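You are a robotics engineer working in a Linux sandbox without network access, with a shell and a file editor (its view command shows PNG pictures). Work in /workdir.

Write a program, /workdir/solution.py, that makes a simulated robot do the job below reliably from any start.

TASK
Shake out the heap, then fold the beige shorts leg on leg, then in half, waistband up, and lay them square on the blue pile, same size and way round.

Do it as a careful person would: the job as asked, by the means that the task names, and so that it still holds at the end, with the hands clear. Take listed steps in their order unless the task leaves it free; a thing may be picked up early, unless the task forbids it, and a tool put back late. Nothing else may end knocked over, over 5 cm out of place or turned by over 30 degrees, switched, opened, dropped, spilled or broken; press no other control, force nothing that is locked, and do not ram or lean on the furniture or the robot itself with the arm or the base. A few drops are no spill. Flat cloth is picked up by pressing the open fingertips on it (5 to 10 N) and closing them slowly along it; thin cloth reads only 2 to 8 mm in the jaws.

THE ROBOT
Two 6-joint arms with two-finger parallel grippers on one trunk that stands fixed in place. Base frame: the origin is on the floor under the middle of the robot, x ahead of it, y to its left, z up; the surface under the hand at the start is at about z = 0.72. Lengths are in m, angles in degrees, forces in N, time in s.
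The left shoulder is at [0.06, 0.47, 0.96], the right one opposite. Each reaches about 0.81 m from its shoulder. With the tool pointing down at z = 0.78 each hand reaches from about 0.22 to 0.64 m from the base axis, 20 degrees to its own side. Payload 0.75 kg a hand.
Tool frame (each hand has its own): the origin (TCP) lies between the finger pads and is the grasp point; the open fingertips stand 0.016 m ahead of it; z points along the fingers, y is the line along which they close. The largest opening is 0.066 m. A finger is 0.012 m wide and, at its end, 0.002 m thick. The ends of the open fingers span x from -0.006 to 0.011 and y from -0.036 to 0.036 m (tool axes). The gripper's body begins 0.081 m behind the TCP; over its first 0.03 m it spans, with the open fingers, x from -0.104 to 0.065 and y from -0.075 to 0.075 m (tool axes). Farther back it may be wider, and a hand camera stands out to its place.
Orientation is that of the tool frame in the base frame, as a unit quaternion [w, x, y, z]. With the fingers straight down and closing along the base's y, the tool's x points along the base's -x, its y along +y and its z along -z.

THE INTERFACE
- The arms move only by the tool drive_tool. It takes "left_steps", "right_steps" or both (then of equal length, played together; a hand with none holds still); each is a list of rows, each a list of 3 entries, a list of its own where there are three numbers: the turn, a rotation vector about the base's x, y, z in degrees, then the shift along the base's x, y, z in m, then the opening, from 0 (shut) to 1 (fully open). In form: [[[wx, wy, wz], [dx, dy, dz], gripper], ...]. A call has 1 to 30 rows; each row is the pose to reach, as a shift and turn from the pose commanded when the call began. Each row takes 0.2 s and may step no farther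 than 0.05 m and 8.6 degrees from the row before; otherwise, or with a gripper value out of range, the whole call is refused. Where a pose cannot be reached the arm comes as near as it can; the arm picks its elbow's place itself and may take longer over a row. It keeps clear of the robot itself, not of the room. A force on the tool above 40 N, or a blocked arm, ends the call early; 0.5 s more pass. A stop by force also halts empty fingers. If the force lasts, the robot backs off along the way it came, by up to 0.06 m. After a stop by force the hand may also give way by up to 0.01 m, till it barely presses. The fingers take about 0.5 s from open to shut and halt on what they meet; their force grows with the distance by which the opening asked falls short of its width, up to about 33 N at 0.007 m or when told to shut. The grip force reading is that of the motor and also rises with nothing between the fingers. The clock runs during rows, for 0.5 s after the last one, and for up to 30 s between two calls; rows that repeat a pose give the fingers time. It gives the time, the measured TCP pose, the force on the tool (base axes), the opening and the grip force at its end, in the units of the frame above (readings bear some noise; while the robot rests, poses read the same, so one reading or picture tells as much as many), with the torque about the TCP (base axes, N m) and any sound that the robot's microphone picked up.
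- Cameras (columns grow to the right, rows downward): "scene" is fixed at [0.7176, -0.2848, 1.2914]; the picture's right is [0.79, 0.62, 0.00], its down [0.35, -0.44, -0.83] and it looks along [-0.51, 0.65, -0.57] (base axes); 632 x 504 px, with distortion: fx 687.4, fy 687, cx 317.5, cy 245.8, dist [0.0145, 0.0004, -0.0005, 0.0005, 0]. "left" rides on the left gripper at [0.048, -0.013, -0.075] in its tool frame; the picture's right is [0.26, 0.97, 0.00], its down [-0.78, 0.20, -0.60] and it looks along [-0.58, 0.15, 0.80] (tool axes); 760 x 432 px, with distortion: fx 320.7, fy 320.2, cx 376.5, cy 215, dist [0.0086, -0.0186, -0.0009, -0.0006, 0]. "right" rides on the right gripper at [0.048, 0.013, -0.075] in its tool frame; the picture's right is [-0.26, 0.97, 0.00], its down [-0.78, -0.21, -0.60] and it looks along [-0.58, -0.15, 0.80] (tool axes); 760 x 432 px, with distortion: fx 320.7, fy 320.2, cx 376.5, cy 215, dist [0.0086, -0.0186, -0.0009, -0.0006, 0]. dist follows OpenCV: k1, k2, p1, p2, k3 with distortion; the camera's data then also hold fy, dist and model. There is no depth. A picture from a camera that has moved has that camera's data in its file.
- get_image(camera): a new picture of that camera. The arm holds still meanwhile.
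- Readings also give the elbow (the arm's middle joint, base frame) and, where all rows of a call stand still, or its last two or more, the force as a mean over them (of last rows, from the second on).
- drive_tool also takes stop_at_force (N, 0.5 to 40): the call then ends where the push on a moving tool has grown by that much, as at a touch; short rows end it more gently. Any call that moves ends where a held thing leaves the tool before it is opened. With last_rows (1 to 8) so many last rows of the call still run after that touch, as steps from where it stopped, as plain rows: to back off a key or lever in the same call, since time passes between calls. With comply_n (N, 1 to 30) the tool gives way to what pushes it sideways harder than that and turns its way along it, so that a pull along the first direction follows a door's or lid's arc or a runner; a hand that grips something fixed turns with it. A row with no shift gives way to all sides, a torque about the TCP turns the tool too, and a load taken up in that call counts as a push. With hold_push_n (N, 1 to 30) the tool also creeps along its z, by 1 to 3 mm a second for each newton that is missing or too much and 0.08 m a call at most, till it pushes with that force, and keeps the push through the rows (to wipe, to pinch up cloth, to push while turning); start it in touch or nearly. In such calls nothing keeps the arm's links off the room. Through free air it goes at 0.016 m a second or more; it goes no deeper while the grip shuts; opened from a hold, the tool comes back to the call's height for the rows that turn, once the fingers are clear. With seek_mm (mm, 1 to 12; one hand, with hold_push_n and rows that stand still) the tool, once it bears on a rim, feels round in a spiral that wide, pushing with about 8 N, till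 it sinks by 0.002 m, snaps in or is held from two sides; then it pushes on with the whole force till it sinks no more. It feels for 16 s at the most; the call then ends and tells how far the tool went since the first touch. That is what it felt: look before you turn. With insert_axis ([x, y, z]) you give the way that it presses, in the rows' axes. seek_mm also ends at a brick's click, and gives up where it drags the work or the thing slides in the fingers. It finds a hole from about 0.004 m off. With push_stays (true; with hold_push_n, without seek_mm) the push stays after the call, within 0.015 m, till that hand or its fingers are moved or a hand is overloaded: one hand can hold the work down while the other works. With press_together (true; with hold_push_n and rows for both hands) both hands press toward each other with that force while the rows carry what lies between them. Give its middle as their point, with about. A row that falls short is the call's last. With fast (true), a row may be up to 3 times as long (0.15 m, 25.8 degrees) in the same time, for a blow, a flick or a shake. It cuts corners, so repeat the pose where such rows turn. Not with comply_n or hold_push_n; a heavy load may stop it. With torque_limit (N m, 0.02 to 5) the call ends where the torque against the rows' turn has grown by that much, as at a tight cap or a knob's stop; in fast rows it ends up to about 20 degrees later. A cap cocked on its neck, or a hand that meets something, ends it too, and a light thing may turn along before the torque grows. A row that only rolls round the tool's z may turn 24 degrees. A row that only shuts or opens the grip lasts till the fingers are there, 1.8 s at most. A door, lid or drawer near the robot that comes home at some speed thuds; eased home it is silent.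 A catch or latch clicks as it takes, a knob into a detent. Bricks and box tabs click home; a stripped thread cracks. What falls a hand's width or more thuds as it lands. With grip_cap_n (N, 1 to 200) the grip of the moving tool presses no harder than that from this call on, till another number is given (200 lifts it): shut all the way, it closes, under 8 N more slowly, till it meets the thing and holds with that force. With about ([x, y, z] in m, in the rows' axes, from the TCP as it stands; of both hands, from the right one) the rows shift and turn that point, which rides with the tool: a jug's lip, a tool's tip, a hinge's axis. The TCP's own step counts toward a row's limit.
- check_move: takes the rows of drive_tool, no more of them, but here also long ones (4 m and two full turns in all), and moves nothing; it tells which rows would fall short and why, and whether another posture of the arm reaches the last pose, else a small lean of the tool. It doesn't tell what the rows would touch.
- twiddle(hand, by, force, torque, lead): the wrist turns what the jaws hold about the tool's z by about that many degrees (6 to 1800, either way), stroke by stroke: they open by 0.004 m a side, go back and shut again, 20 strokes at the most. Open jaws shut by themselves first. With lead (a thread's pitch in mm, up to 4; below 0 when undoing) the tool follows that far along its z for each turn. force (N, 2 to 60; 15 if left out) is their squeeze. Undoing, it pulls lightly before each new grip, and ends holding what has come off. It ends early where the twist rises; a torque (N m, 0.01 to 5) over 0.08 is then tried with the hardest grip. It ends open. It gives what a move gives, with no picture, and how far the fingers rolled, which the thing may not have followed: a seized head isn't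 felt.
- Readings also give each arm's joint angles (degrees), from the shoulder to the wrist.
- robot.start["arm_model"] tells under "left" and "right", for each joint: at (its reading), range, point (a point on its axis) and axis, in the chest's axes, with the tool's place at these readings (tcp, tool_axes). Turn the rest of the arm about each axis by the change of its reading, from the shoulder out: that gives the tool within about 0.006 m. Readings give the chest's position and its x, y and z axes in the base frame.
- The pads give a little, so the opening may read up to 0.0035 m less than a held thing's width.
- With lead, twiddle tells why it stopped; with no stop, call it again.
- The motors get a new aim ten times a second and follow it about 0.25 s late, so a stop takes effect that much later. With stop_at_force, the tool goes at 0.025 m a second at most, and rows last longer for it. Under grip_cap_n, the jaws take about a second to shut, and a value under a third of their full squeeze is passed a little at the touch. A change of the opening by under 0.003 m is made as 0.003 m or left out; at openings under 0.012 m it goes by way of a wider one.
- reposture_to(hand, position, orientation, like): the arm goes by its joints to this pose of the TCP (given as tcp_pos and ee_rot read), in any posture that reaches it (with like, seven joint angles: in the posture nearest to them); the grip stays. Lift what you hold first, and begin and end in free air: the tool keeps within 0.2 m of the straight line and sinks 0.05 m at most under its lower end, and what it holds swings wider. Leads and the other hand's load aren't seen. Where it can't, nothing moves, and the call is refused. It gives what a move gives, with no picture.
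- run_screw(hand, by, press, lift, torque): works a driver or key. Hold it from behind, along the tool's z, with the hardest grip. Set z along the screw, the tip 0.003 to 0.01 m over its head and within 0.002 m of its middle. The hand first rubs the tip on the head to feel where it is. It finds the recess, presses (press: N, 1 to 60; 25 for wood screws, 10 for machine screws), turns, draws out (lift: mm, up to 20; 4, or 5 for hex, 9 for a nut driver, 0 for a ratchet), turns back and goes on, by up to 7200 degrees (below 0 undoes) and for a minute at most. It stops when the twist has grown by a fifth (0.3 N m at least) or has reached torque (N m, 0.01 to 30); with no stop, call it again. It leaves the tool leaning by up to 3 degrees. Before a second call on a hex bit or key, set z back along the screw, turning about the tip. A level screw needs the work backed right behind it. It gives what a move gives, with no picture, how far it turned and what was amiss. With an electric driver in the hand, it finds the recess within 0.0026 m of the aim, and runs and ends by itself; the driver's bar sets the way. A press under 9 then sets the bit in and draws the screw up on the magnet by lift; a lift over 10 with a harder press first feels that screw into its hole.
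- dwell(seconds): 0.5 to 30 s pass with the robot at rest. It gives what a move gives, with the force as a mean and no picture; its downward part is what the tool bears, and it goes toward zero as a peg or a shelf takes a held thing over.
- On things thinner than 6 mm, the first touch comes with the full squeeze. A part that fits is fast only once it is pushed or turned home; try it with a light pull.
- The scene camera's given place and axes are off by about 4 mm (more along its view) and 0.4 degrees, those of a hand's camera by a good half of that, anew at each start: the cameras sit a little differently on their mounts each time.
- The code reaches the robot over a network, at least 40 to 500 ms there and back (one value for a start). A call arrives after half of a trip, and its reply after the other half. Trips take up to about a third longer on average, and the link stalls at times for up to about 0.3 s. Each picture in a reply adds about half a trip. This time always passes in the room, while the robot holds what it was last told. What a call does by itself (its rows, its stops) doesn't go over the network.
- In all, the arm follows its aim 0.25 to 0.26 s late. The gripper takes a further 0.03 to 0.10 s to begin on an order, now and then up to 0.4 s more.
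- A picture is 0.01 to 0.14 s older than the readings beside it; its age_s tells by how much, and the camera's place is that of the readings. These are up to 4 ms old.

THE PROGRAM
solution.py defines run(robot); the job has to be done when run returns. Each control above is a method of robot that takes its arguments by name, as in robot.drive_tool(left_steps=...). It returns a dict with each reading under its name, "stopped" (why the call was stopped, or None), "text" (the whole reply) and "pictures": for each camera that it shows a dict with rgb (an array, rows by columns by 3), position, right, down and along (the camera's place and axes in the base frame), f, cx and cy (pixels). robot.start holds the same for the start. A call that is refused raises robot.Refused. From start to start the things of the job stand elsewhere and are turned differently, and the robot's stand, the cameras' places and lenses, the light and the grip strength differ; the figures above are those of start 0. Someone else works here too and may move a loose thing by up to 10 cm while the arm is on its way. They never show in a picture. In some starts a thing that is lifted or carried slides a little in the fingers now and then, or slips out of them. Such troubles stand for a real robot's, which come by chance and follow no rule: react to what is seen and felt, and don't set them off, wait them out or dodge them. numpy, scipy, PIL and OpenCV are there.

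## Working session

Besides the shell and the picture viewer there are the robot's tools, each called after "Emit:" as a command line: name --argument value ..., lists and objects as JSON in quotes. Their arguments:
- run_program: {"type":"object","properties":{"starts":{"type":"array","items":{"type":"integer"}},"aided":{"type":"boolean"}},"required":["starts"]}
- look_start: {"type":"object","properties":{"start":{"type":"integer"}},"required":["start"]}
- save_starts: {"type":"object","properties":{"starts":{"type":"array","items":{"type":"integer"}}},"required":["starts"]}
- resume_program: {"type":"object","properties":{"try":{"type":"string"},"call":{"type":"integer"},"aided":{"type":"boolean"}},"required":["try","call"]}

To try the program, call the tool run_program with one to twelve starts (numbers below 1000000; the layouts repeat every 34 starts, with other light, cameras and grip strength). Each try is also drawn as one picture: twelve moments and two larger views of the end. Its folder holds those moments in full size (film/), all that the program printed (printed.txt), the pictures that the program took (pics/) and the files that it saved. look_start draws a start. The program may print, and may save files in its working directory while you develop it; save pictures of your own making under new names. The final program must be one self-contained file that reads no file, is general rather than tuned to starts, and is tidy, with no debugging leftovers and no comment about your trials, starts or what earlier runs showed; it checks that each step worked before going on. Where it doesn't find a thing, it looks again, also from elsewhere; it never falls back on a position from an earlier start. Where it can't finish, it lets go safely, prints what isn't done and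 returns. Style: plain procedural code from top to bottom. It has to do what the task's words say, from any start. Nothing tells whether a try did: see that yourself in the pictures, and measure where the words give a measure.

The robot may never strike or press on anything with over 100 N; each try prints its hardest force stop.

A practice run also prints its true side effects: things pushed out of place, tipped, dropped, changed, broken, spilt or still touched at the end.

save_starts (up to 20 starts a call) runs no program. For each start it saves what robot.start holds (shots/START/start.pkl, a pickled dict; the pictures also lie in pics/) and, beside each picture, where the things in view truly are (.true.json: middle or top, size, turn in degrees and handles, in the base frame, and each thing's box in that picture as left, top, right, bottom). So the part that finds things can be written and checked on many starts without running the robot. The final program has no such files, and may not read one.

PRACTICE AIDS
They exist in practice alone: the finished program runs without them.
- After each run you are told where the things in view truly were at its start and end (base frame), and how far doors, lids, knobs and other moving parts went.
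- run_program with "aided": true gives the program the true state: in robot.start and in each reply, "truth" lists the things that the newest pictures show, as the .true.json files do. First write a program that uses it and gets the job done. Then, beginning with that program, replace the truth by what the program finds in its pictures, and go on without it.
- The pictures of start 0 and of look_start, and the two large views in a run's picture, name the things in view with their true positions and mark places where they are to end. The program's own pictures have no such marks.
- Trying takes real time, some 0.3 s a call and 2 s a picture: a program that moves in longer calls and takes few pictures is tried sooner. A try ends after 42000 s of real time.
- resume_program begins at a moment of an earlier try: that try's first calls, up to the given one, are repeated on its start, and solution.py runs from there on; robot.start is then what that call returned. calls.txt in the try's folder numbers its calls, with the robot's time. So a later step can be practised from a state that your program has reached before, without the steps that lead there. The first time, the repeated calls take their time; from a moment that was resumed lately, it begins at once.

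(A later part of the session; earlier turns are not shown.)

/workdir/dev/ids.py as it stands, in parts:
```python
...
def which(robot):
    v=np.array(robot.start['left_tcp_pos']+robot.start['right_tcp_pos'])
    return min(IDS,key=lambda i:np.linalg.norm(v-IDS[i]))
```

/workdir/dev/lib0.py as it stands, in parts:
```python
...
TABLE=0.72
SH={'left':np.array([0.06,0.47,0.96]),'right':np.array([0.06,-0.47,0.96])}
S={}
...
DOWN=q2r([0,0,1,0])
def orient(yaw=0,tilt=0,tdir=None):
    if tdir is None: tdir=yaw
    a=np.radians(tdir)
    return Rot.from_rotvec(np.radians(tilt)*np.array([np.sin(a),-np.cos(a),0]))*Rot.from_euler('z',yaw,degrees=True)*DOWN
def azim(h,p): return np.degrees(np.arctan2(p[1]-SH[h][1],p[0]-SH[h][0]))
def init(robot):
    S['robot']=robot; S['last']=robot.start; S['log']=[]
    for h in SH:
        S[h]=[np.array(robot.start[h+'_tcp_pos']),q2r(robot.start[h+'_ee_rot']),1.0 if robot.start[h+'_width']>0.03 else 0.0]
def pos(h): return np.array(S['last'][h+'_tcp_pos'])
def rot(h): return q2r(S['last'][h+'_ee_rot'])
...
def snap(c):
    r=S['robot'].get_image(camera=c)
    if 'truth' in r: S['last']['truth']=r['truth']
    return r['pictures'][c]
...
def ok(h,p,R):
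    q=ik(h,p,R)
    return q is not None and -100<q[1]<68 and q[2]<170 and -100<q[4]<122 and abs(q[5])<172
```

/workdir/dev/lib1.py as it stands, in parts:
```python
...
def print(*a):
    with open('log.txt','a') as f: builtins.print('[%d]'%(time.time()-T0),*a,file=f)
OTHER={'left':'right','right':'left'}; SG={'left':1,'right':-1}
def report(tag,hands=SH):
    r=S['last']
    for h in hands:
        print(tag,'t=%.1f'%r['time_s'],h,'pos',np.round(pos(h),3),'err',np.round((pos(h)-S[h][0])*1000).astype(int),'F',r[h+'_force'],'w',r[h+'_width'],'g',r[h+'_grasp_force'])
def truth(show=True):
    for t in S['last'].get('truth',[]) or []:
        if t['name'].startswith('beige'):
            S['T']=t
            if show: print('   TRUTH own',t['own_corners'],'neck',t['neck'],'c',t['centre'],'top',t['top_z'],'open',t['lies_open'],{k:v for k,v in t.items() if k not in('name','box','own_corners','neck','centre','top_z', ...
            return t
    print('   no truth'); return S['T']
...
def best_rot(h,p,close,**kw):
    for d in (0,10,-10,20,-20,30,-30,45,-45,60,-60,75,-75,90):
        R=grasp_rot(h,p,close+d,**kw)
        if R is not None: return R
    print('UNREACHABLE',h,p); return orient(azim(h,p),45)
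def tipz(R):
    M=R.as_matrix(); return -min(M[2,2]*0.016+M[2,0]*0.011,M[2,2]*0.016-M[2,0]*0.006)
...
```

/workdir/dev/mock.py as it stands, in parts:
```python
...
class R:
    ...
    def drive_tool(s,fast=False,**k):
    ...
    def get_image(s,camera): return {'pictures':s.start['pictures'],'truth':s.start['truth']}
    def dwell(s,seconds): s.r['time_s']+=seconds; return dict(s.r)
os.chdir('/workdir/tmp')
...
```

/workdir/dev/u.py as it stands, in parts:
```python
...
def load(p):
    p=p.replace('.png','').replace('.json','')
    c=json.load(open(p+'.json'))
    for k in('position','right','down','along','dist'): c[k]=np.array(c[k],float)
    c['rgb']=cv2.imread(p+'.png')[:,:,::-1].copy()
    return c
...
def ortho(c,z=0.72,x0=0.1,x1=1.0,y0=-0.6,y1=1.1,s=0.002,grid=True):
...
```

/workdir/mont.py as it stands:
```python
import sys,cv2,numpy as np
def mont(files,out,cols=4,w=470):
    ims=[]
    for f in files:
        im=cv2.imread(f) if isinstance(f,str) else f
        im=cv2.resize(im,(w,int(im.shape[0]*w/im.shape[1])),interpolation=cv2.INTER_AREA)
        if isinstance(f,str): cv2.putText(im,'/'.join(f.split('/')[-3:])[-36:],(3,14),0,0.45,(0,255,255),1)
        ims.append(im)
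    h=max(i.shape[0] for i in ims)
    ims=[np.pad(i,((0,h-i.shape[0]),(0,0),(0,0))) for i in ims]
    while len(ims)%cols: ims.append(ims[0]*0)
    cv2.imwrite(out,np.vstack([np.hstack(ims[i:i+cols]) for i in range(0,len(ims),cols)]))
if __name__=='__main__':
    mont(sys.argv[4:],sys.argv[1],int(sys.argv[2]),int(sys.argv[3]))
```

View /workdir/tmp/a.png

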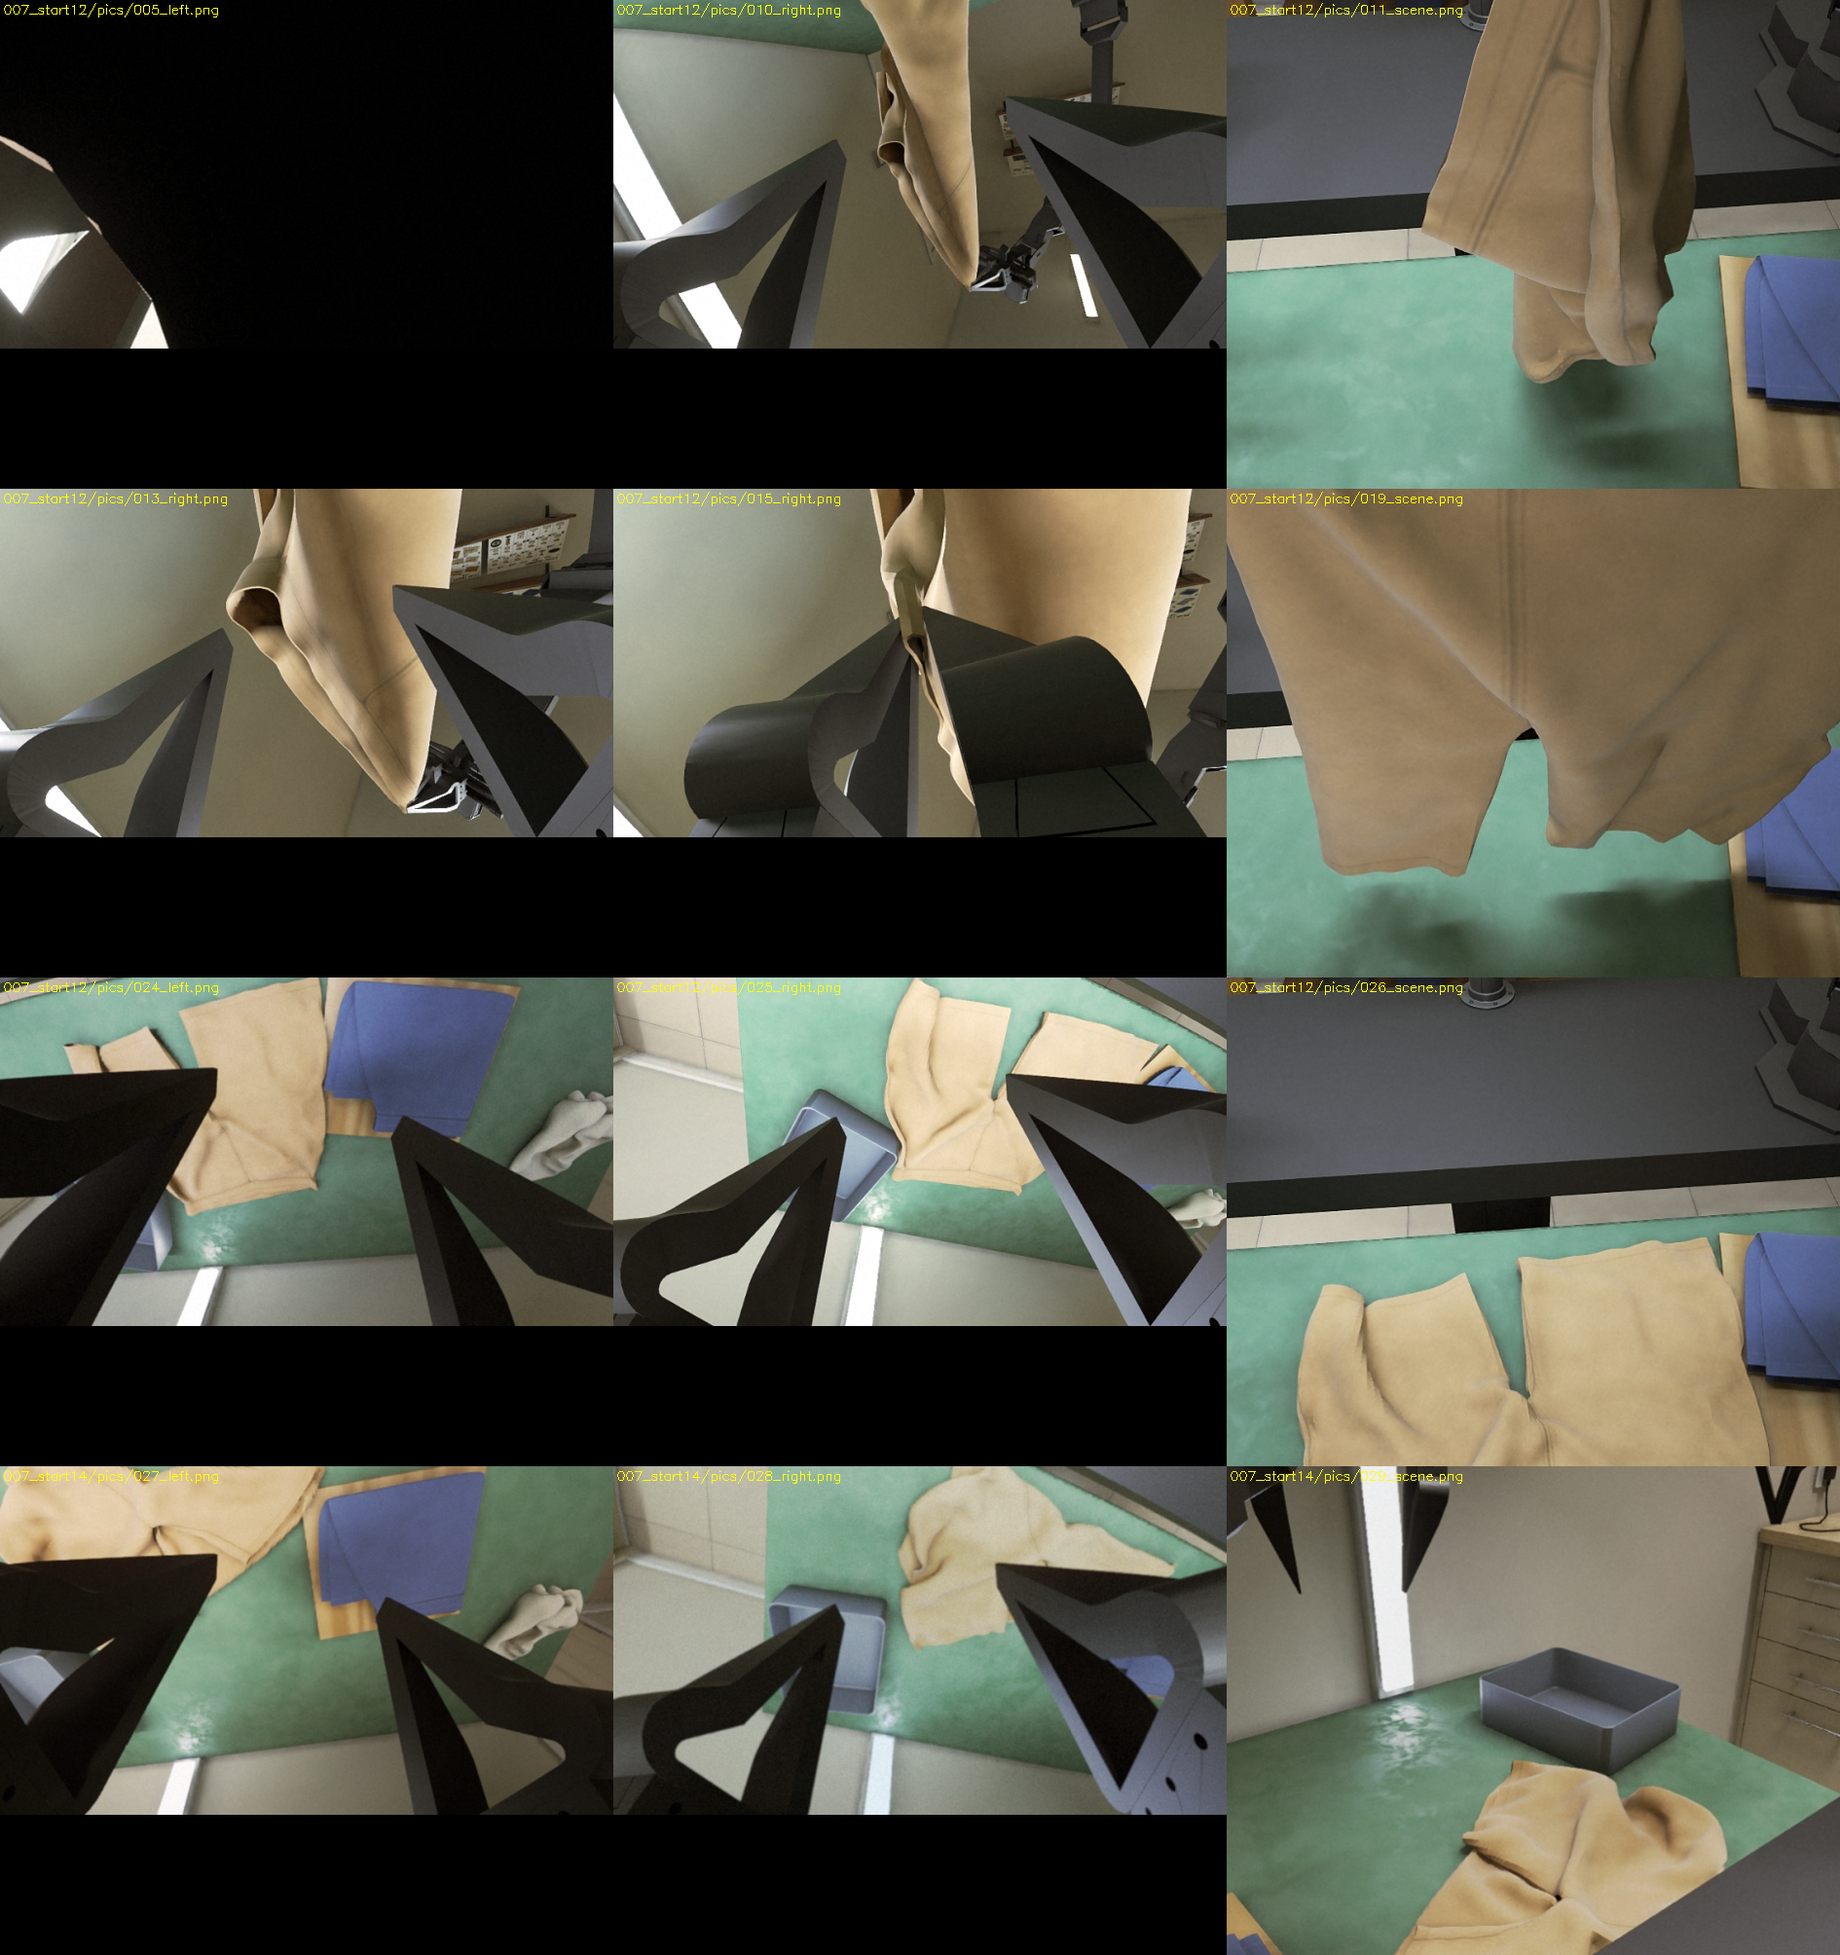

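```bash
cd /workdir; python3 - <<'E'
import sys;sys.path.insert(0,'dev')
from u import *
P='runs/007_start12/pics/'
ims=[ortho(load(P+f),0.725,0.12,0.82,-0.3,0.6,0.001) for f in ['024_left','026_scene','025_right']]
ims.append(ortho(load('runs/004_start0/pics/004_scene'),0.755,0.22,0.57,0.32,0.77,0.0005))
mont(ims,'tmp/a.png',2,900)
# table near edge per layout
out=[]
for i in range(34):
    c=load(f'shots/{i}/pics/000_scene'); o=cv2.GaussianBlur(ortho(c,0.72,0.0,0.5,-0.3,0.4,0.002,False),(0,0),1).astype(int)
    g=(o[...,1]>o[...,2]*1.15)&(o[...,1]>60); r=np.where(g.sum(1)>30)[0].max(); out.append(round(0.5-r*0.002,3))
print([float(x) for x in out])
E
```

```text
[0.192, 0.18, 0.188, 0.184, 0.182, 0.19, 0.268, 0.206, 0.18, 0.158, 0.186, 0.19, 0.178, 0.246, 0.262, 0.19, 0.232, 0.18, 0.182, 0.156, 0.192, 0.174, 0.184, 0.212, 0.236, 0.184, 0.19, 0.136, 0.216, 0.19, 0.194, 0.18, 0.184, 0.184]
```

View /workdir/tmp/a.png

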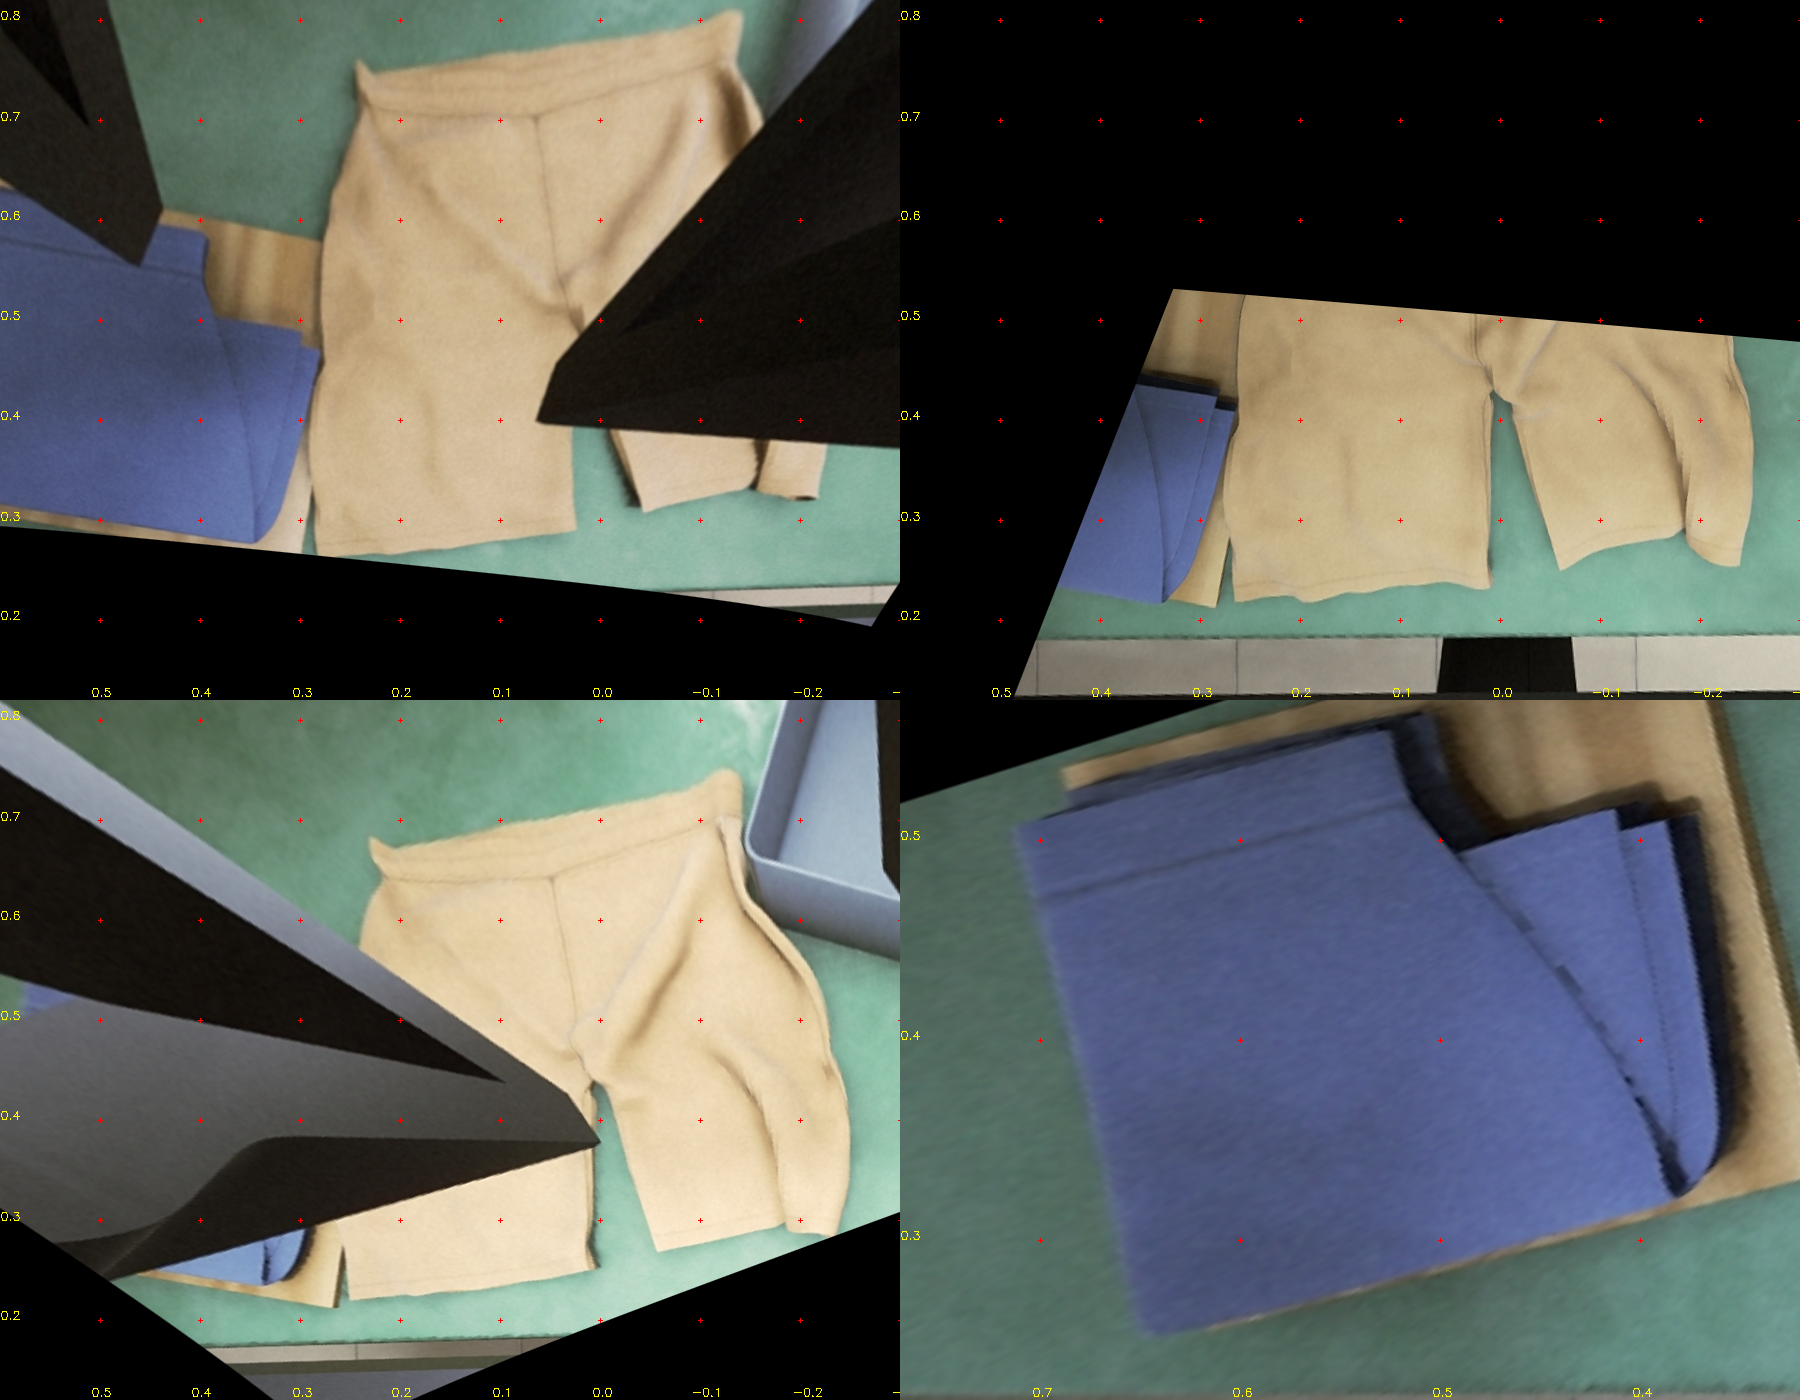

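```bash
cd /workdir; cat > dev/lib2.py <<'E'
def fk(h,q):
    q=np.radians(q)
    U=Rot.from_euler('ZY',[q[0],q[1]+np.radians(11.3)]);F=Rot.from_euler('ZY',[q[0],q[1]+q[2]]);R=F*Rot.from_euler('ZYZ',q[3:])
    return SH[h]+U.apply([0,0,.3059])+F.apply([0,0,.3])+R.apply([0,0,.2]),R
def radial(h,p,tilt=0,twist=0):
    """tool leaning outward in the arm's plane; twist turns it counter-clockwise seen from above"""
    return orient(azim(h,p)+twist,tilt,azim(h,p))
def params(h,p,R):
    a=Rot.from_euler('z',azim(h,p),degrees=True)
    return (a.inv()*R*DOWN.inv()).as_euler('YXZ',degrees=True)
def unparams(h,p,e):
    return Rot.from_euler('z',azim(h,p),degrees=True)*Rot.from_euler('YXZ',e,degrees=True)*DOWN
def between(h,A,B,s):
    p=A[0]+(B[0]-A[0])*s; ea,eb=params(h,*A[:2]),params(h,*B[:2]); e=ea+(eb-ea)*s
    return [p,unparams(h,p,e),A[2]+(B[2]-A[2])*s]
def move(left=None,right=None,step=0.048,turn=8.3,hold=0,**kw):
    ways={h:w for h,w in (('left',left),('right',right)) if w is not None}
    ways={h:(w if isinstance(w,list) else [w]) for h,w in ways.items()}
    cur={h:list(S[h]) for h in ways}; path={h:[] for h in ways}
    if step>0.05 or turn>8.6: kw['fast']=True
    for k in range(len(next(iter(ways.values())))):
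        tg={h:[cur[h][i] if ways[h][k][i] is None else ways[h][k][i] for i in range(3)] for h in ways}
        n=1
        for h in ways:
            tg[h][0]=np.array(tg[h][0],float)
            n=max(n,np.linalg.norm(tg[h][0]-cur[h][0])/step,np.degrees((tg[h][1]*cur[h][1].inv()).magnitude())/turn, ways[h][k][3] if len(ways[h][k])>3 else 1)
        n=int(np.ceil(n-1e-9))
        while True:
            seg={h:[between(h,cur[h],tg[h],i/n) for i in range(n+1)] for h in ways}
            if all(np.degrees((a[1]*b[1].inv()).magnitude())<=turn+.1 for s in seg.values() for a,b in zip(s,s[1:])): break
            n+=1
        for h in ways: path[h]+=seg[h][1:]
        cur=tg
    for h in ways: path[h]+=[path[h][-1]]*hold
    N=len(next(iter(path.values())))
    for a in range(0,N,30):
        args={h+'_steps':[[np.round(np.degrees((p[1]*S[h][1].inv()).as_rotvec()),4).tolist(),np.round(p[0]-S[h][0],6).tolist(),float(np.clip(p[2],0,1))] for p in path[h][a:a+30]] for h in ways}
        r=S['robot'].drive_tool(**args,**kw); S['last']=r
        for h in ways: S[h]=list(path[h][a:a+30][-1])
        short=[(k[:5],v) for k,v in r.items() if 'reach' in k]
        if r['stopped'] or short:
            print('STOPPED',r['stopped'],short)
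            for h in ways: S[h][0]=pos(h); S[h][1]=rot(h)
            break
    return r
E
cat > dev/e5.py <<'E'
def run(robot):
    init(robot); n=which(robot); T=truth(); c=np.array(T['centre']); own=np.array(T['own_corners'])
    v=[0,4,8,12,3,1,10,18,26,14,27,31].index(n); print('start',n,'variant',v%6); y=c[1]
    if v<3:
        p=np.array([0.33,[0.1,0.3,0.5][v],0.85])
        move(left=(p,radial('left',p),1),right=([0.3,-0.3,1.0],orient(30),1))
        for yaw in (0,-45,-90,-135,45,90):
          for lean in (-20,0,20):
            o=[]
            for z in (0.737,0.79):
                R=orient(yaw,lean,0); w=np.degrees((R*S['left'][1].inv()).as_rotvec()).tolist()
                t=robot.check_move(left_steps=[[w,[0.33-0.01*i-p[0],0,z-p[2]],1] for i in range(16)])['text']
                o.append(t[28:92])
            print('lim',yaw,lean,o)
    if v==3:
        for tw in (0,45,90,-45,-90):
          for x,tilt in ((0.33,0),(0.5,35)):
            pl=np.array([x,0.17,0.95]);pr=pl*[1,-1,1]
            move(left=(pl,radial('left',pl,tilt,tw),0),right=(pr,radial('right',pr,tilt,-tw),0),turn=24,step=0.1)
            print('gap',tw,x,robot.check_move(left_steps=[[[0,0,0],[0,-0.01*i,0],0] for i in range(17)],right_steps=[[[0,0,0],[0,0.01*i,0],0] for i in range(17)])['text'][:110])
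    for h in SH:
        g=OTHER[h]; q=np.array([0.30,SG[g]*0.35,1.05])
        u=(c-SH[h])*[1,1,0]; u/=np.linalg.norm(u)
        for back,z,tilt,tw in ((0.13,1.0,0,0),(0.10,0.92,0,0),(-0.02,1.05,25,SG[h]*165),(-0.04,0.93,25,SG[h]*165)):
            p=c*[1,1,0]-back*u+[0,0,z]
            while not ok(h,p,radial(h,p,tilt,tw)): p-=0.01*u
            move(**{h:(p,radial(h,p,tilt,tw),1),g:(q,radial(g,q,0),1)},step=0.1,turn=24,hold=1); snap(h)
    h='left' if own[3][1]>c[1] else 'right'; g=OTHER[h]
    spec={}
    for k,i in ((h,3),(g,1)):
        d=own[i]-c; spec[k]=(own[i],best_rot(k,own[i],np.degrees(np.arctan2(d[1],d[0]))+90))
    del spec[g]
    q=np.array([0.30,SG[g]*0.35,1.05]); move(**{g:(q,radial(g,q,0),1),h:(None,radial(h,S[h][0],25),1)},step=0.1,turn=24)
    p,R=spec[h]; tg=np.array([p[0],p[1],TABLE+tipz(R)])-0.016*R.as_matrix()[:,2]*[1,1,0]
    move(**{h:[(tg+[0,0,0.13],R,0.9),(tg+[0,0,0.012],None,0.9,3)]})
    move(**{h:(None,None,0.9,4)},hold_push_n=5,insert_axis=[0,0,-1]); report('press',spec)
    v%=6; p=S[h][0]
    if v==0: move(**{h:(None,None,0)},hold=2,hold_push_n=5,insert_axis=[0,0,-1])
    if v==1: move(**{h:(None,None,0)},hold=2)
    if v==2: move(**{h:(None,None,0)},hold=2,grip_cap_n=30)
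    if v==3: move(**{h:(p+[0,0,0.003],None,0,6)},hold=2)
    if v==4: move(**{h:(p+[0,0,0.003],None,0,6)},hold=2,grip_cap_n=30)
    if v==5: move(**{h:(None,None,0.2)},hold=0); report('half',spec); move(**{h:(p+[0,0,0.006],None,0)},hold=2)
    report('shut',spec); snap(h)
    move(**{h:(S[h][0]+[0,0,0.04],None,0)}); report('lift',spec)
    move(**{h:(None,None,0)},hold=2,grip_cap_n=28); report('cap28',spec)
    move(**{h:(None,None,0)},hold=2,grip_cap_n=200); report('cap200',spec)
    move(**{h:[(None,None,0.02),(None,None,0)]},hold=1); report('wiggle',spec)
    truth()
E
cat dev/lib0.py dev/lib1.py dev/lib2.py dev/ids.py dev/e5.py > solution.py; sed -i "s/    def dwell/    def check_move(s,**k): return {'text':''}\n    def dwell/" dev/mock.py; python3 dev/mock.py 0 4 8 12 3 1 10 18 26 14 27 31
```

```text
0 time 25.999999999999996
4 time 26.199999999999996
8 time 26.199999999999996
12 time 37.6
3 time 25.599999999999994
1 time 24.799999999999997
10 time 23.799999999999994
18 time 23.799999999999994
26 time 24.399999999999995
14 time 24.599999999999994
27 time 24.799999999999994
31 time 24.599999999999994
```

Emit:
run_program --starts '[0,4,8,12,3,1,10,18,26,14,27,31]' --aided true

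```text
start 0: the program ran to its end; ended at 35 s after 62 calls; force stops 0; side effects: shorts is still touched; picture: runs/008_start0/film.png
truly, at the start (base frame, m): beige shorts middle [0.449, 0.131, 0.753], its own corners (two of the hem, then the upper outer ends) [[0.403, 0.141, 0.721], [0.412, 0.012, 0.721], [0.517, 0.013, 0.726], [0.542, 0.161, 0.722]], the middle of its top edge [0.469, 0.055, 0.721], 18% lying open; folded blue shorts middle [0.417, 0.541, 0.752], turned -74.0 degrees; folded blue shorts middle [0.42, 0.548, 0.736], turned -77.0 degrees; pile board middle [0.419, 0.547, 0.724], turned -76.0 degrees; work basket middle [0.552, -0.249, 0.765], turned -9.0 degrees
truly, at the end (base frame, m): beige shorts middle [0.448, 0.131, 0.754], its own corners (two of the hem, then the upper outer ends) [[0.403, 0.141, 0.721], [0.412, 0.011, 0.721], [0.517, 0.013, 0.726], [0.531, 0.165, 0.738]], the middle of its top edge [0.469, 0.055, 0.722], 17% lying open; pile board middle [0.419, 0.547, 0.724], turned -76.0 degrees; folded blue shorts middle [0.417, 0.541, 0.752], turned -74.0 degrees; work basket middle [0.552, -0.249, 0.765], turned -9.0 degrees; folded blue shorts middle [0.42, 0.548, 0.736], turned -77.0 degrees

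start 4: the program ran to its end; ended at 39 s after 62 calls; force stops 0; side effects: shorts is still touched; picture: runs/008_start4/film.png
truly, at the start (base frame, m): beige shorts middle [0.449, 0.031, 0.753], its own corners (two of the hem, then the upper outer ends) [[0.403, 0.041, 0.721], [0.412, -0.089, 0.721], [0.517, -0.087, 0.726], [0.542, 0.061, 0.722]], the middle of its top edge [0.469, -0.045, 0.721], 18% lying open; folded blue shorts middle [0.394, 0.459, 0.752], turned -86.0 degrees
truly, at the end (base frame, m): beige shorts middle [0.447, 0.034, 0.751], its own corners (two of the hem, then the upper outer ends) [[0.403, 0.041, 0.721], [0.434, -0.099, 0.722], [0.534, -0.075, 0.73], [0.545, 0.059, 0.736]], the middle of its top edge [0.475, -0.042, 0.722], 18% lying open; pile board middle [0.398, 0.464, 0.724], turned -87.0 degrees; folded blue shorts middle [0.394, 0.459, 0.752], turned -86.0 degrees; folded blue shorts middle [0.4, 0.465, 0.736], turned -89.0 degrees; work basket middle [0.633, -0.367, 0.765], turned 5.0 degrees

start 8: the program ran to its end; ended at 31 s after 62 calls; force stops 0; side effects: shorts is still touched; picture: runs/008_start8/film.png
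truly, at the start (base frame, m): beige shorts middle [0.449, 0.081, 0.753], its own corners (two of the hem, then the upper outer ends) [[0.403, 0.091, 0.721], [0.412, -0.039, 0.721], [0.517, -0.037, 0.726], [0.542, 0.111, 0.722]], the middle of its top edge [0.469, 0.005, 0.721], 18% lying open; folded blue shorts middle [0.391, 0.533, 0.752], turned -85.0 degrees; folded blue shorts middle [0.396, 0.54, 0.736], turned -88.0 degrees; pile board middle [0.394, 0.539, 0.724], turned -87.0 degrees; work basket middle [0.58, -0.293, 0.765], turned 5.0 degrees
truly, at the end (base frame, m): beige shorts middle [0.449, 0.081, 0.754], its own corners (two of the hem, then the upper outer ends) [[0.404, 0.091, 0.721], [0.412, -0.039, 0.721], [0.517, -0.037, 0.726], [0.536, 0.109, 0.738]], the middle of its top edge [0.469, 0.005, 0.722], 18% lying open; work basket middle [0.58, -0.293, 0.765], turned 5.0 degrees; pile board middle [0.394, 0.539, 0.724], turned -87.0 degrees

start 12: the program ran to its end; ended at 49 s after 45 calls; force stops 0; side effects: shorts is still touched; picture: runs/008_start12/film.png
truly, at the start (base frame, m): beige shorts middle [0.449, 0.031, 0.753], its own corners (two of the hem, then the upper outer ends) [[0.403, 0.041, 0.721], [0.412, -0.088, 0.721], [0.517, -0.087, 0.726], [0.542, 0.061, 0.722]], the middle of its top edge [0.469, -0.045, 0.721], 18% lying open; folded blue shorts middle [0.403, 0.417, 0.752], turned -100.0 degrees; work basket middle [0.649, -0.315, 0.765], turned -17.0 degrees; folded blue shorts middle [0.41, 0.422, 0.736], turned -103.0 degrees; pile board middle [0.408, 0.421, 0.724], turned -101.0 degrees
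truly, at the end (base frame, m): beige shorts middle [0.446, 0.034, 0.75], its own corners (two of the hem, then the upper outer ends) [[0.403, 0.042, 0.721], [0.423, -0.095, 0.721], [0.526, -0.082, 0.728], [0.534, 0.085, 0.739]], the middle of its top edge [0.473, -0.044, 0.723], 18% lying open; pile board middle [0.408, 0.421, 0.724], turned -101.0 degrees; folded blue shorts middle [0.403, 0.417, 0.752], turned -100.0 degrees; folded blue shorts middle [0.41, 0.422, 0.736], turned -103.0 degrees; work basket middle [0.649, -0.315, 0.765], turned -17.0 degrees

start 3: the program ran to its end; ended at 34 s after 25 calls; force stops 0; side effects: shorts is still touched; picture: runs/008_start3/film.png
truly, at the start (base frame, m): beige shorts middle [0.449, -0.019, 0.753], its own corners (two of the hem, then the upper outer ends) [[0.403, -0.009, 0.721], [0.412, -0.139, 0.721], [0.517, -0.137, 0.726], [0.542, 0.011, 0.722]], the middle of its top edge [0.469, -0.095, 0.721], 18% lying open; work basket middle [0.638, -0.421, 0.765], turned -3.0 degrees; folded blue shorts middle [0.458, 0.425, 0.752], turned -75.0 degrees
truly, at the end (base frame, m): beige shorts middle [0.449, -0.013, 0.749], its own corners (two of the hem, then the upper outer ends) [[0.403, -0.008, 0.721], [0.431, -0.146, 0.723], [0.53, -0.131, 0.726], [0.538, 0.009, 0.734]], the middle of its top edge [0.474, -0.093, 0.722], 18% lying open; pile board middle [0.46, 0.431, 0.724], turned -76.0 degrees; folded blue shorts middle [0.458, 0.425, 0.752], turned -75.0 degrees; folded blue shorts middle [0.461, 0.432, 0.736], turned -77.0 degrees

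start 1: the program ran to its end; ended at 27 s after 26 calls; force stops 0; side effects: shorts is still touched; picture: runs/008_start1/film.png
truly, at the start (base frame, m): beige shorts middle [0.411, 0.089, 0.753], its own corners (two of the hem, then the upper outer ends) [[0.457, 0.079, 0.721], [0.448, 0.209, 0.721], [0.343, 0.207, 0.726], [0.318, 0.059, 0.722]], the middle of its top edge [0.391, 0.165, 0.721], 18% lying open; folded blue shorts middle [0.401, 0.532, 0.752], turned -90.0 degrees; work basket middle [0.597, -0.237, 0.765], turned -16.0 degrees; folded blue shorts middle [0.407, 0.538, 0.736], turned -93.0 degrees; pile board middle [0.405, 0.537, 0.724], turned -92.0 degrees
truly, at the end (base frame, m): beige shorts middle [0.411, 0.089, 0.754], its own corners (two of the hem, then the upper outer ends) [[0.457, 0.079, 0.721], [0.447, 0.209, 0.721], [0.343, 0.207, 0.726], [0.318, 0.048, 0.745]], the middle of its top edge [0.389, 0.164, 0.722], 18% lying open; folded blue shorts middle [0.401, 0.532, 0.752], turned -90.0 degrees; folded blue shorts middle [0.407, 0.538, 0.736], turned -93.0 degrees; pile board middle [0.405, 0.537, 0.724], turned -92.0 degrees; work basket middle [0.597, -0.237, 0.765], turned -16.0 degrees

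start 10: the program ran to its end; ended at 27 s after 25 calls; force stops 0; side effects: none; picture: runs/008_start10/film.png
truly, at the start (base frame, m): beige shorts middle [0.461, 0.039, 0.753], its own corners (two of the hem, then the upper outer ends) [[0.507, 0.029, 0.721], [0.498, 0.159, 0.721], [0.393, 0.157, 0.726], [0.368, 0.009, 0.722]], the middle of its top edge [0.441, 0.115, 0.721], 18% lying open; work basket middle [0.59, -0.285, 0.765], turned -9.0 degrees; folded blue shorts middle [0.421, 0.46, 0.752], turned -89.0 degrees
truly, at the end (base frame, m): beige shorts middle [0.461, 0.039, 0.753], its own corners (two of the hem, then the upper outer ends) [[0.507, 0.029, 0.721], [0.498, 0.159, 0.721], [0.393, 0.157, 0.725], [0.368, 0.011, 0.722]], the middle of its top edge [0.441, 0.115, 0.721], 18% lying open; folded blue shorts middle [0.421, 0.46, 0.752], turned -89.0 degrees; folded blue shorts middle [0.427, 0.466, 0.736], turned -92.0 degrees; pile board middle [0.425, 0.465, 0.724], turned -90.0 degrees; work basket middle [0.59, -0.285, 0.765], turned -9.0 degrees

start 18: the program ran to its end; ended at 33 s after 25 calls; force stops 0; side effects: shorts is still touched; picture: runs/008_start18/film.png
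truly, at the start (base frame, m): beige shorts middle [0.461, 0.039, 0.753], its own corners (two of the hem, then the upper outer ends) [[0.507, 0.029, 0.721], [0.498, 0.159, 0.721], [0.393, 0.157, 0.726], [0.368, 0.009, 0.722]], the middle of its top edge [0.441, 0.115, 0.721], 18% lying open; folded blue shorts middle [0.462, 0.507, 0.752], turned -84.0 degrees; folded blue shorts middle [0.467, 0.514, 0.736], turned -86.0 degrees
truly, at the end (base frame, m): beige shorts middle [0.461, 0.039, 0.753], its own corners (two of the hem, then the upper outer ends) [[0.507, 0.029, 0.721], [0.498, 0.159, 0.721], [0.393, 0.157, 0.726], [0.37, 0.001, 0.743]], the middle of its top edge [0.44, 0.115, 0.721], 18% lying open; work basket middle [0.591, -0.278, 0.765], turned 28.0 degrees; folded blue shorts middle [0.462, 0.507, 0.752], turned -84.0 degrees; folded blue shorts middle [0.467, 0.514, 0.736], turned -86.0 degrees; pile board middle [0.465, 0.513, 0.724], turned -85.0 degrees

start 26: the program ran to its end; ended at 36 s after 25 calls; force stops 0; side effects: shorts is still touched; picture: runs/008_start26/film.png
truly, at the start (base frame, m): beige shorts middle [0.449, 0.031, 0.753], its own corners (two of the hem, then the upper outer ends) [[0.403, 0.041, 0.721], [0.412, -0.089, 0.721], [0.517, -0.087, 0.726], [0.542, 0.061, 0.722]], the middle of its top edge [0.469, -0.045, 0.721], 18% lying open
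truly, at the end (base frame, m): beige shorts middle [0.448, 0.032, 0.751], its own corners (two of the hem, then the upper outer ends) [[0.403, 0.042, 0.721], [0.433, -0.101, 0.722], [0.534, -0.079, 0.73], [0.542, 0.062, 0.735]], the middle of its top edge [0.477, -0.044, 0.722], 18% lying open; work basket middle [0.585, -0.339, 0.765], turned -5.0 degrees; pile board middle [0.453, 0.479, 0.724], turned -113.0 degrees; folded blue shorts middle [0.447, 0.475, 0.752], turned -111.0 degrees; folded blue shorts middle [0.455, 0.479, 0.736], turned -114.0 degrees

start 14: the program ran to its end; ended at 34 s after 25 calls; force stops 0; side effects: none; picture: runs/008_start14/film.png
truly, at the start (base frame, m): beige shorts middle [0.461, 0.089, 0.753], its own corners (two of the hem, then the upper outer ends) [[0.507, 0.079, 0.721], [0.498, 0.209, 0.721], [0.393, 0.207, 0.726], [0.368, 0.059, 0.722]], the middle of its top edge [0.441, 0.165, 0.721], 18% lying open; folded blue shorts middle [0.412, 0.513, 0.752], turned -83.0 degrees; folded blue shorts middle [0.416, 0.519, 0.736], turned -86.0 degrees; pile board middle [0.415, 0.518, 0.724], turned -84.0 degrees
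truly, at the end (base frame, m): beige shorts middle [0.46, 0.089, 0.753], its own corners (two of the hem, then the upper outer ends) [[0.507, 0.079, 0.721], [0.498, 0.209, 0.721], [0.393, 0.208, 0.726], [0.362, 0.06, 0.722]], the middle of its top edge [0.44, 0.164, 0.721], 18% lying open; folded blue shorts middle [0.412, 0.513, 0.752], turned -83.0 degrees; folded blue shorts middle [0.416, 0.519, 0.736], turned -86.0 degrees; pile board middle [0.415, 0.518, 0.724], turned -84.0 degrees; work basket middle [0.661, -0.248, 0.765], turned 10.0 degrees

start 27: the program ran to its end; ended at 40 s after 25 calls; force stops 0; side effects: shorts is still touched; picture: runs/008_start27/film.png
truly, at the start (base frame, m): beige shorts middle [0.411, 0.039, 0.753], its own corners (two of the hem, then the upper outer ends) [[0.457, 0.029, 0.721], [0.448, 0.159, 0.721], [0.343, 0.157, 0.726], [0.318, 0.009, 0.722]], the middle of its top edge [0.391, 0.115, 0.721], 18% lying open; work basket middle [0.56, -0.316, 0.765], turned 7.0 degrees
truly, at the end (base frame, m): beige shorts middle [0.411, 0.039, 0.754], its own corners (two of the hem, then the upper outer ends) [[0.457, 0.029, 0.721], [0.448, 0.159, 0.721], [0.343, 0.157, 0.726], [0.316, 0.009, 0.746]], the middle of its top edge [0.39, 0.114, 0.722], 18% lying open; folded blue shorts middle [0.385, 0.529, 0.752], turned -91.0 degrees; folded blue shorts middle [0.391, 0.535, 0.736], turned -93.0 degrees; pile board middle [0.389, 0.535, 0.724], turned -92.0 degrees; work basket middle [0.56, -0.316, 0.765], turned 7.0 degrees

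start 31: the program ran to its end; ended at 28 s after 26 calls; force stops 0; side effects: shorts is still touched; picture: runs/008_start31/film.png
truly, at the start (base frame, m): beige shorts middle [0.461, 0.039, 0.753], its own corners (two of the hem, then the upper outer ends) [[0.507, 0.029, 0.721], [0.498, 0.159, 0.721], [0.393, 0.157, 0.726], [0.368, 0.009, 0.722]], the middle of its top edge [0.441, 0.115, 0.721], 18% lying open; work basket middle [0.601, -0.261, 0.765], turned -21.0 degrees; folded blue shorts middle [0.427, 0.54, 0.752], turned -106.0 degrees; pile board middle [0.433, 0.544, 0.724], turned -107.0 degrees; folded blue shorts middle [0.434, 0.544, 0.736], turned -108.0 degrees
truly, at the end (base frame, m): beige shorts middle [0.46, 0.039, 0.754], its own corners (two of the hem, then the upper outer ends) [[0.507, 0.029, 0.721], [0.498, 0.159, 0.721], [0.393, 0.157, 0.726], [0.368, 0.012, 0.753]], the middle of its top edge [0.439, 0.114, 0.722], 18% lying open; work basket middle [0.601, -0.261, 0.765], turned -21.0 degrees; folded blue shorts middle [0.427, 0.54, 0.752], turned -106.0 degrees; folded blue shorts middle [0.434, 0.544, 0.736], turned -108.0 degrees; pile board middle [0.433, 0.544, 0.724], turned -107.0 degrees
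```

```bash
cd /workdir; for n in 0 10 4 18 8 26 12 14 3 27 1 31; do grep -hE "start|STOP|press|half|shut|lift|cap|wigg" runs/008_start$n/log.txt | sed -E 's/(left|right) pos.*\] w/w/; s/^\[[0-9]+\] //' | cut -c1-110 | tr '\n' '|'; echo; done; grep -h -E "lim" runs/008_start{0,8}/log.txt | sed -E 's/\(row [0-9]+://g; s/the arm would meet//g; s/, [0-9]+//g' | cut -c1-130;  grep -h gap runs/008_start12/log.txt
```

```text
start 0 variant 0|press t=24.5 w 0.0599 g 0.2|shut t=30.5 w 0.0023 g 7.5|lift t=31.4 w 0.0023 g 7.7|cap28 t=32.6 w 0.002 g 33.1|cap200 t=33.7 w 0.002 g 33.1|wiggle t=35.1 w 0.002 g 32.8|
start 10 variant 0|STOPPED None [('right', 'row 2 (row 2: the arm is stretched; short by 0.011 m and 0.0 degrees)')]|STOPPED None [('right', 'row 5 (row 5: the arm is stretched; short by 0.002 m and 8.0 degrees)')]|press t=18.8 w 0.0589 g 0.0|shut t=21.9 w 0.0 g 17.4|lift t=22.8 w 0.0 g 17.3|cap28 t=24.1 w 0.0 g 16.8|cap200 t=25.3 w 0.0 g 17.4|wiggle t=26.7 w 0.0 g 17.2|
start 4 variant 1|press t=28.1 w 0.0601 g 0.1|shut t=34.1 w 0.003 g 14.6|lift t=35.2 w 0.003 g 13.9|cap28 t=36.4 w 0.0026 g 33.1|cap200 t=37.7 w 0.0026 g 33.5|wiggle t=39.1 w 0.0026 g 32.7|
start 18 variant 1|press t=21.4 w 0.0588 g 0.1|shut t=27.5 w 0.002 g 4.9|lift t=28.6 w 0.002 g 4.6|cap28 t=29.9 w 0.0011 g 33.0|cap200 t=31.2 w 0.0011 g 32.9|wiggle t=32.5 w 0.0014 g 33.0|
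start 8 variant 2|press t=24.1 w 0.06 g 0.2|shut t=26.8 w 0.003 g 25.0|lift t=27.7 w 0.003 g 25.3|cap28 t=28.9 w 0.003 g 24.9|cap200 t=30.0 w 0.003 g 24.6|wiggle t=31.2 w 0.003 g 25.0|
start 26 variant 2|press t=24.7 w 0.0593 g 0.0|shut t=30.9 w 0.0029 g 13.3|lift t=32.1 w 0.0029 g 13.5|cap28 t=33.5 w 0.0025 g 33.1|cap200 t=34.8 w 0.0025 g 33.0|wiggle t=36.4 w 0.0025 g 33.2|
start 12 variant 3|press t=32.7 w 0.0597 g 0.2|shut t=44.9 w 0.003 g 15.9|lift t=45.8 w 0.003 g 15.9|cap28 t=47.0 w 0.0027 g 33.4|cap200 t=48.1 w 0.0027 g 32.8|wiggle t=49.3 w 0.0027 g 33.0|
start 14 variant 3|press t=20.4 w 0.0589 g 0.2|shut t=28.5 w 0.002 g 6.6|lift t=29.8 w 0.002 g 6.4|cap28 t=31.1 w 0.0014 g 33.1|cap200 t=32.3 w 0.0014 g 32.9|wiggle t=33.5 w 0.0 g 25.9|
start 3 variant 4|press t=20.9 w 0.0602 g 0.2|shut t=28.9 w 0.0032 g 8.6|lift t=29.9 w 0.0029 g 8.3|cap28 t=31.1 w 0.0026 g 33.0|cap200 t=32.3 w 0.0026 g 33.3|wiggle t=33.5 w 0.0026 g 32.8|
start 27 variant 4|press t=18.9 w 0.059 g 0.0|shut t=35.9 w 0.0021 g 5.2|lift t=36.7 w 0.0021 g 5.6|cap28 t=37.9 w 0.0015 g 33.2|cap200 t=39.1 w 0.0015 g 33.2|wiggle t=40.3 w 0.0015 g 33.4|
start 1 variant 5|press t=19.9 w 0.0589 g 0.1|half t=21.1 w 0.0116 g 0.8|shut t=22.2 w 0.0023 g 3.7|lift t=23.2 w 0.0023 g 3.7|cap28 t=24.4 w 0.0017 g 33.2|cap200 t=25.5 w 0.0017 g 33.1|wiggle t=26.7 w 0.0017 g 32.8|
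start 31 variant 5|press t=20.0 w 0.059 g 0.1|half t=21.6 w 0.0138 g 0.0|shut t=22.8 w 0.0015 g 33.4|lift t=23.9 w 0.0015 g 33.2|cap28 t=25.2 w 0.0015 g 32.6|cap200 t=26.4 w 0.0015 g 33.0|wiggle t=27.6 w 0.0015 g 32.8|
[3] lim 0 -20 ["row 14   the robot's body; sho", "row 16   the robot's body; short by 0."]
[4] lim 0 0 ['row 10   the r', "row 15   the robot's body; short b"]
[5] lim 0 20 ['row 8   ', "row 13   the robot's body;"]
[6] lim -45 -20 ["row 13   the robot's body;", "row 13   the robot's body;"]
[6] lim -45 0 ['row 11   the robot', "row 12   the robot's b"]
[7] lim -45 20 ['row 8   ', 'row 10   the r']
[8] lim -90 -20 ["row 13   the robot's body;", "row 13   the robot's body;"]
[8] lim -90 0 ['row 10   the r', 'row 11   the robot']
[9] lim -90 20 ['row 7  the arm would me', 'row 9   the']
[10] lim -135 -20 ["row 13   the robot's body;", "row 14   the robot's body; sho"]
[10] lim -135 0 ['row 11   the robot', "row 12   the robot's b"]
[11] lim -135 20 ['row 4  the arm', 'row 10   the r']
[12] lim 45 -20 ["row 13   the robot's body;", "row 13   the robot's body;"]
[13] lim 45 0 ['row 11   the robot', "row 12   the robot's b"]
[14] lim 45 20 ['row 8   ', 'row 10   the r']
[15] lim 90 -20 ["row 13   the robot's body;", "row 13   the robot's body;"]
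[15] lim 90 0 ['row 10   the r', 'row 11   the robot']
[16] lim 90 20 ['row 2  j', 'row 5  joint 6 at']
[3] lim 0 -20 ["row 14   the robot's body; sho", "row 15   the robot's body; short b"]
[4] lim 0 0 ['row 10   the r', 'row 11   the robot']
[5] lim 0 20 ['row 1 (row 1', 'row 9   the']
[5] lim -45 -20 ["row 13   the robot's body;", "row 13   the robot's body;"]
[6] lim -45 0 ['row 11   the robot', "row 12   the robot's b"]
[7] lim -45 20 ['row 1 (row 1', 'row 9   the']
[7] lim -90 -20 ["row 13   the robot's body;", "row 13   the robot's body;"]
[8] lim -90 0 ['row 10   the r', 'row 10   the r']
[9] lim -90 20 ['row 1 (row 1', 'row 7  the arm would me']
[10] lim -135 -20 ["row 13   the robot's body;", "row 13   the robot's body;"]
[11] lim -135 0 ['row 9   the', 'row 11   the robot']
[12] lim -135 20 ['row 1 (row 1', 'row 6  the arm would']
[12] lim 45 -20 ["row 13   the robot's body;", "row 13   the robot's body;"]
[13] lim 45 0 ['row 11   the robot', 'row 11   the robot']
[14] lim 45 20 ['row 1  t', 'row 10   the r']
[14] lim 90 -20 ["row 13   the robot's body;", "row 13   the robot's body;"]
[15] lim 90 0 ['row 9   the', 'row 10   the r']
[16] lim 90 20 ['row 7  the arm would me', 'row 7  the arm would me']
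[2] gap 0 0.33 left hand would fall short: row 15, 16 (row 15: the arm would meet the other arm; short by 0.011 m and 0.0 deg
[4] gap 0 0.5 every row is in reach
[6] gap 45 0.33 every row is in reach
[8] gap 45 0.5 every row is in reach
[11] gap 90 0.33 left hand would fall short: row 14, 15, 16 (row 14: the arm would meet the other arm; short by 0.005 m and 0.0
[13] gap 90 0.5 every row is in reach
[17] gap -45 0.33 left hand would fall short: row 12, 13, 14 (row 12: the arm would meet the other arm; short by 0.01 m and 0.0 
[20] gap -45 0.5 every row is in reach
[23] gap -90 0.33 left hand would fall short: row 14, 15, 16 (row 14: the arm would meet the other arm; short by 0.007 m and 0.0
[26] gap -90 0.5 every row is in reach
```

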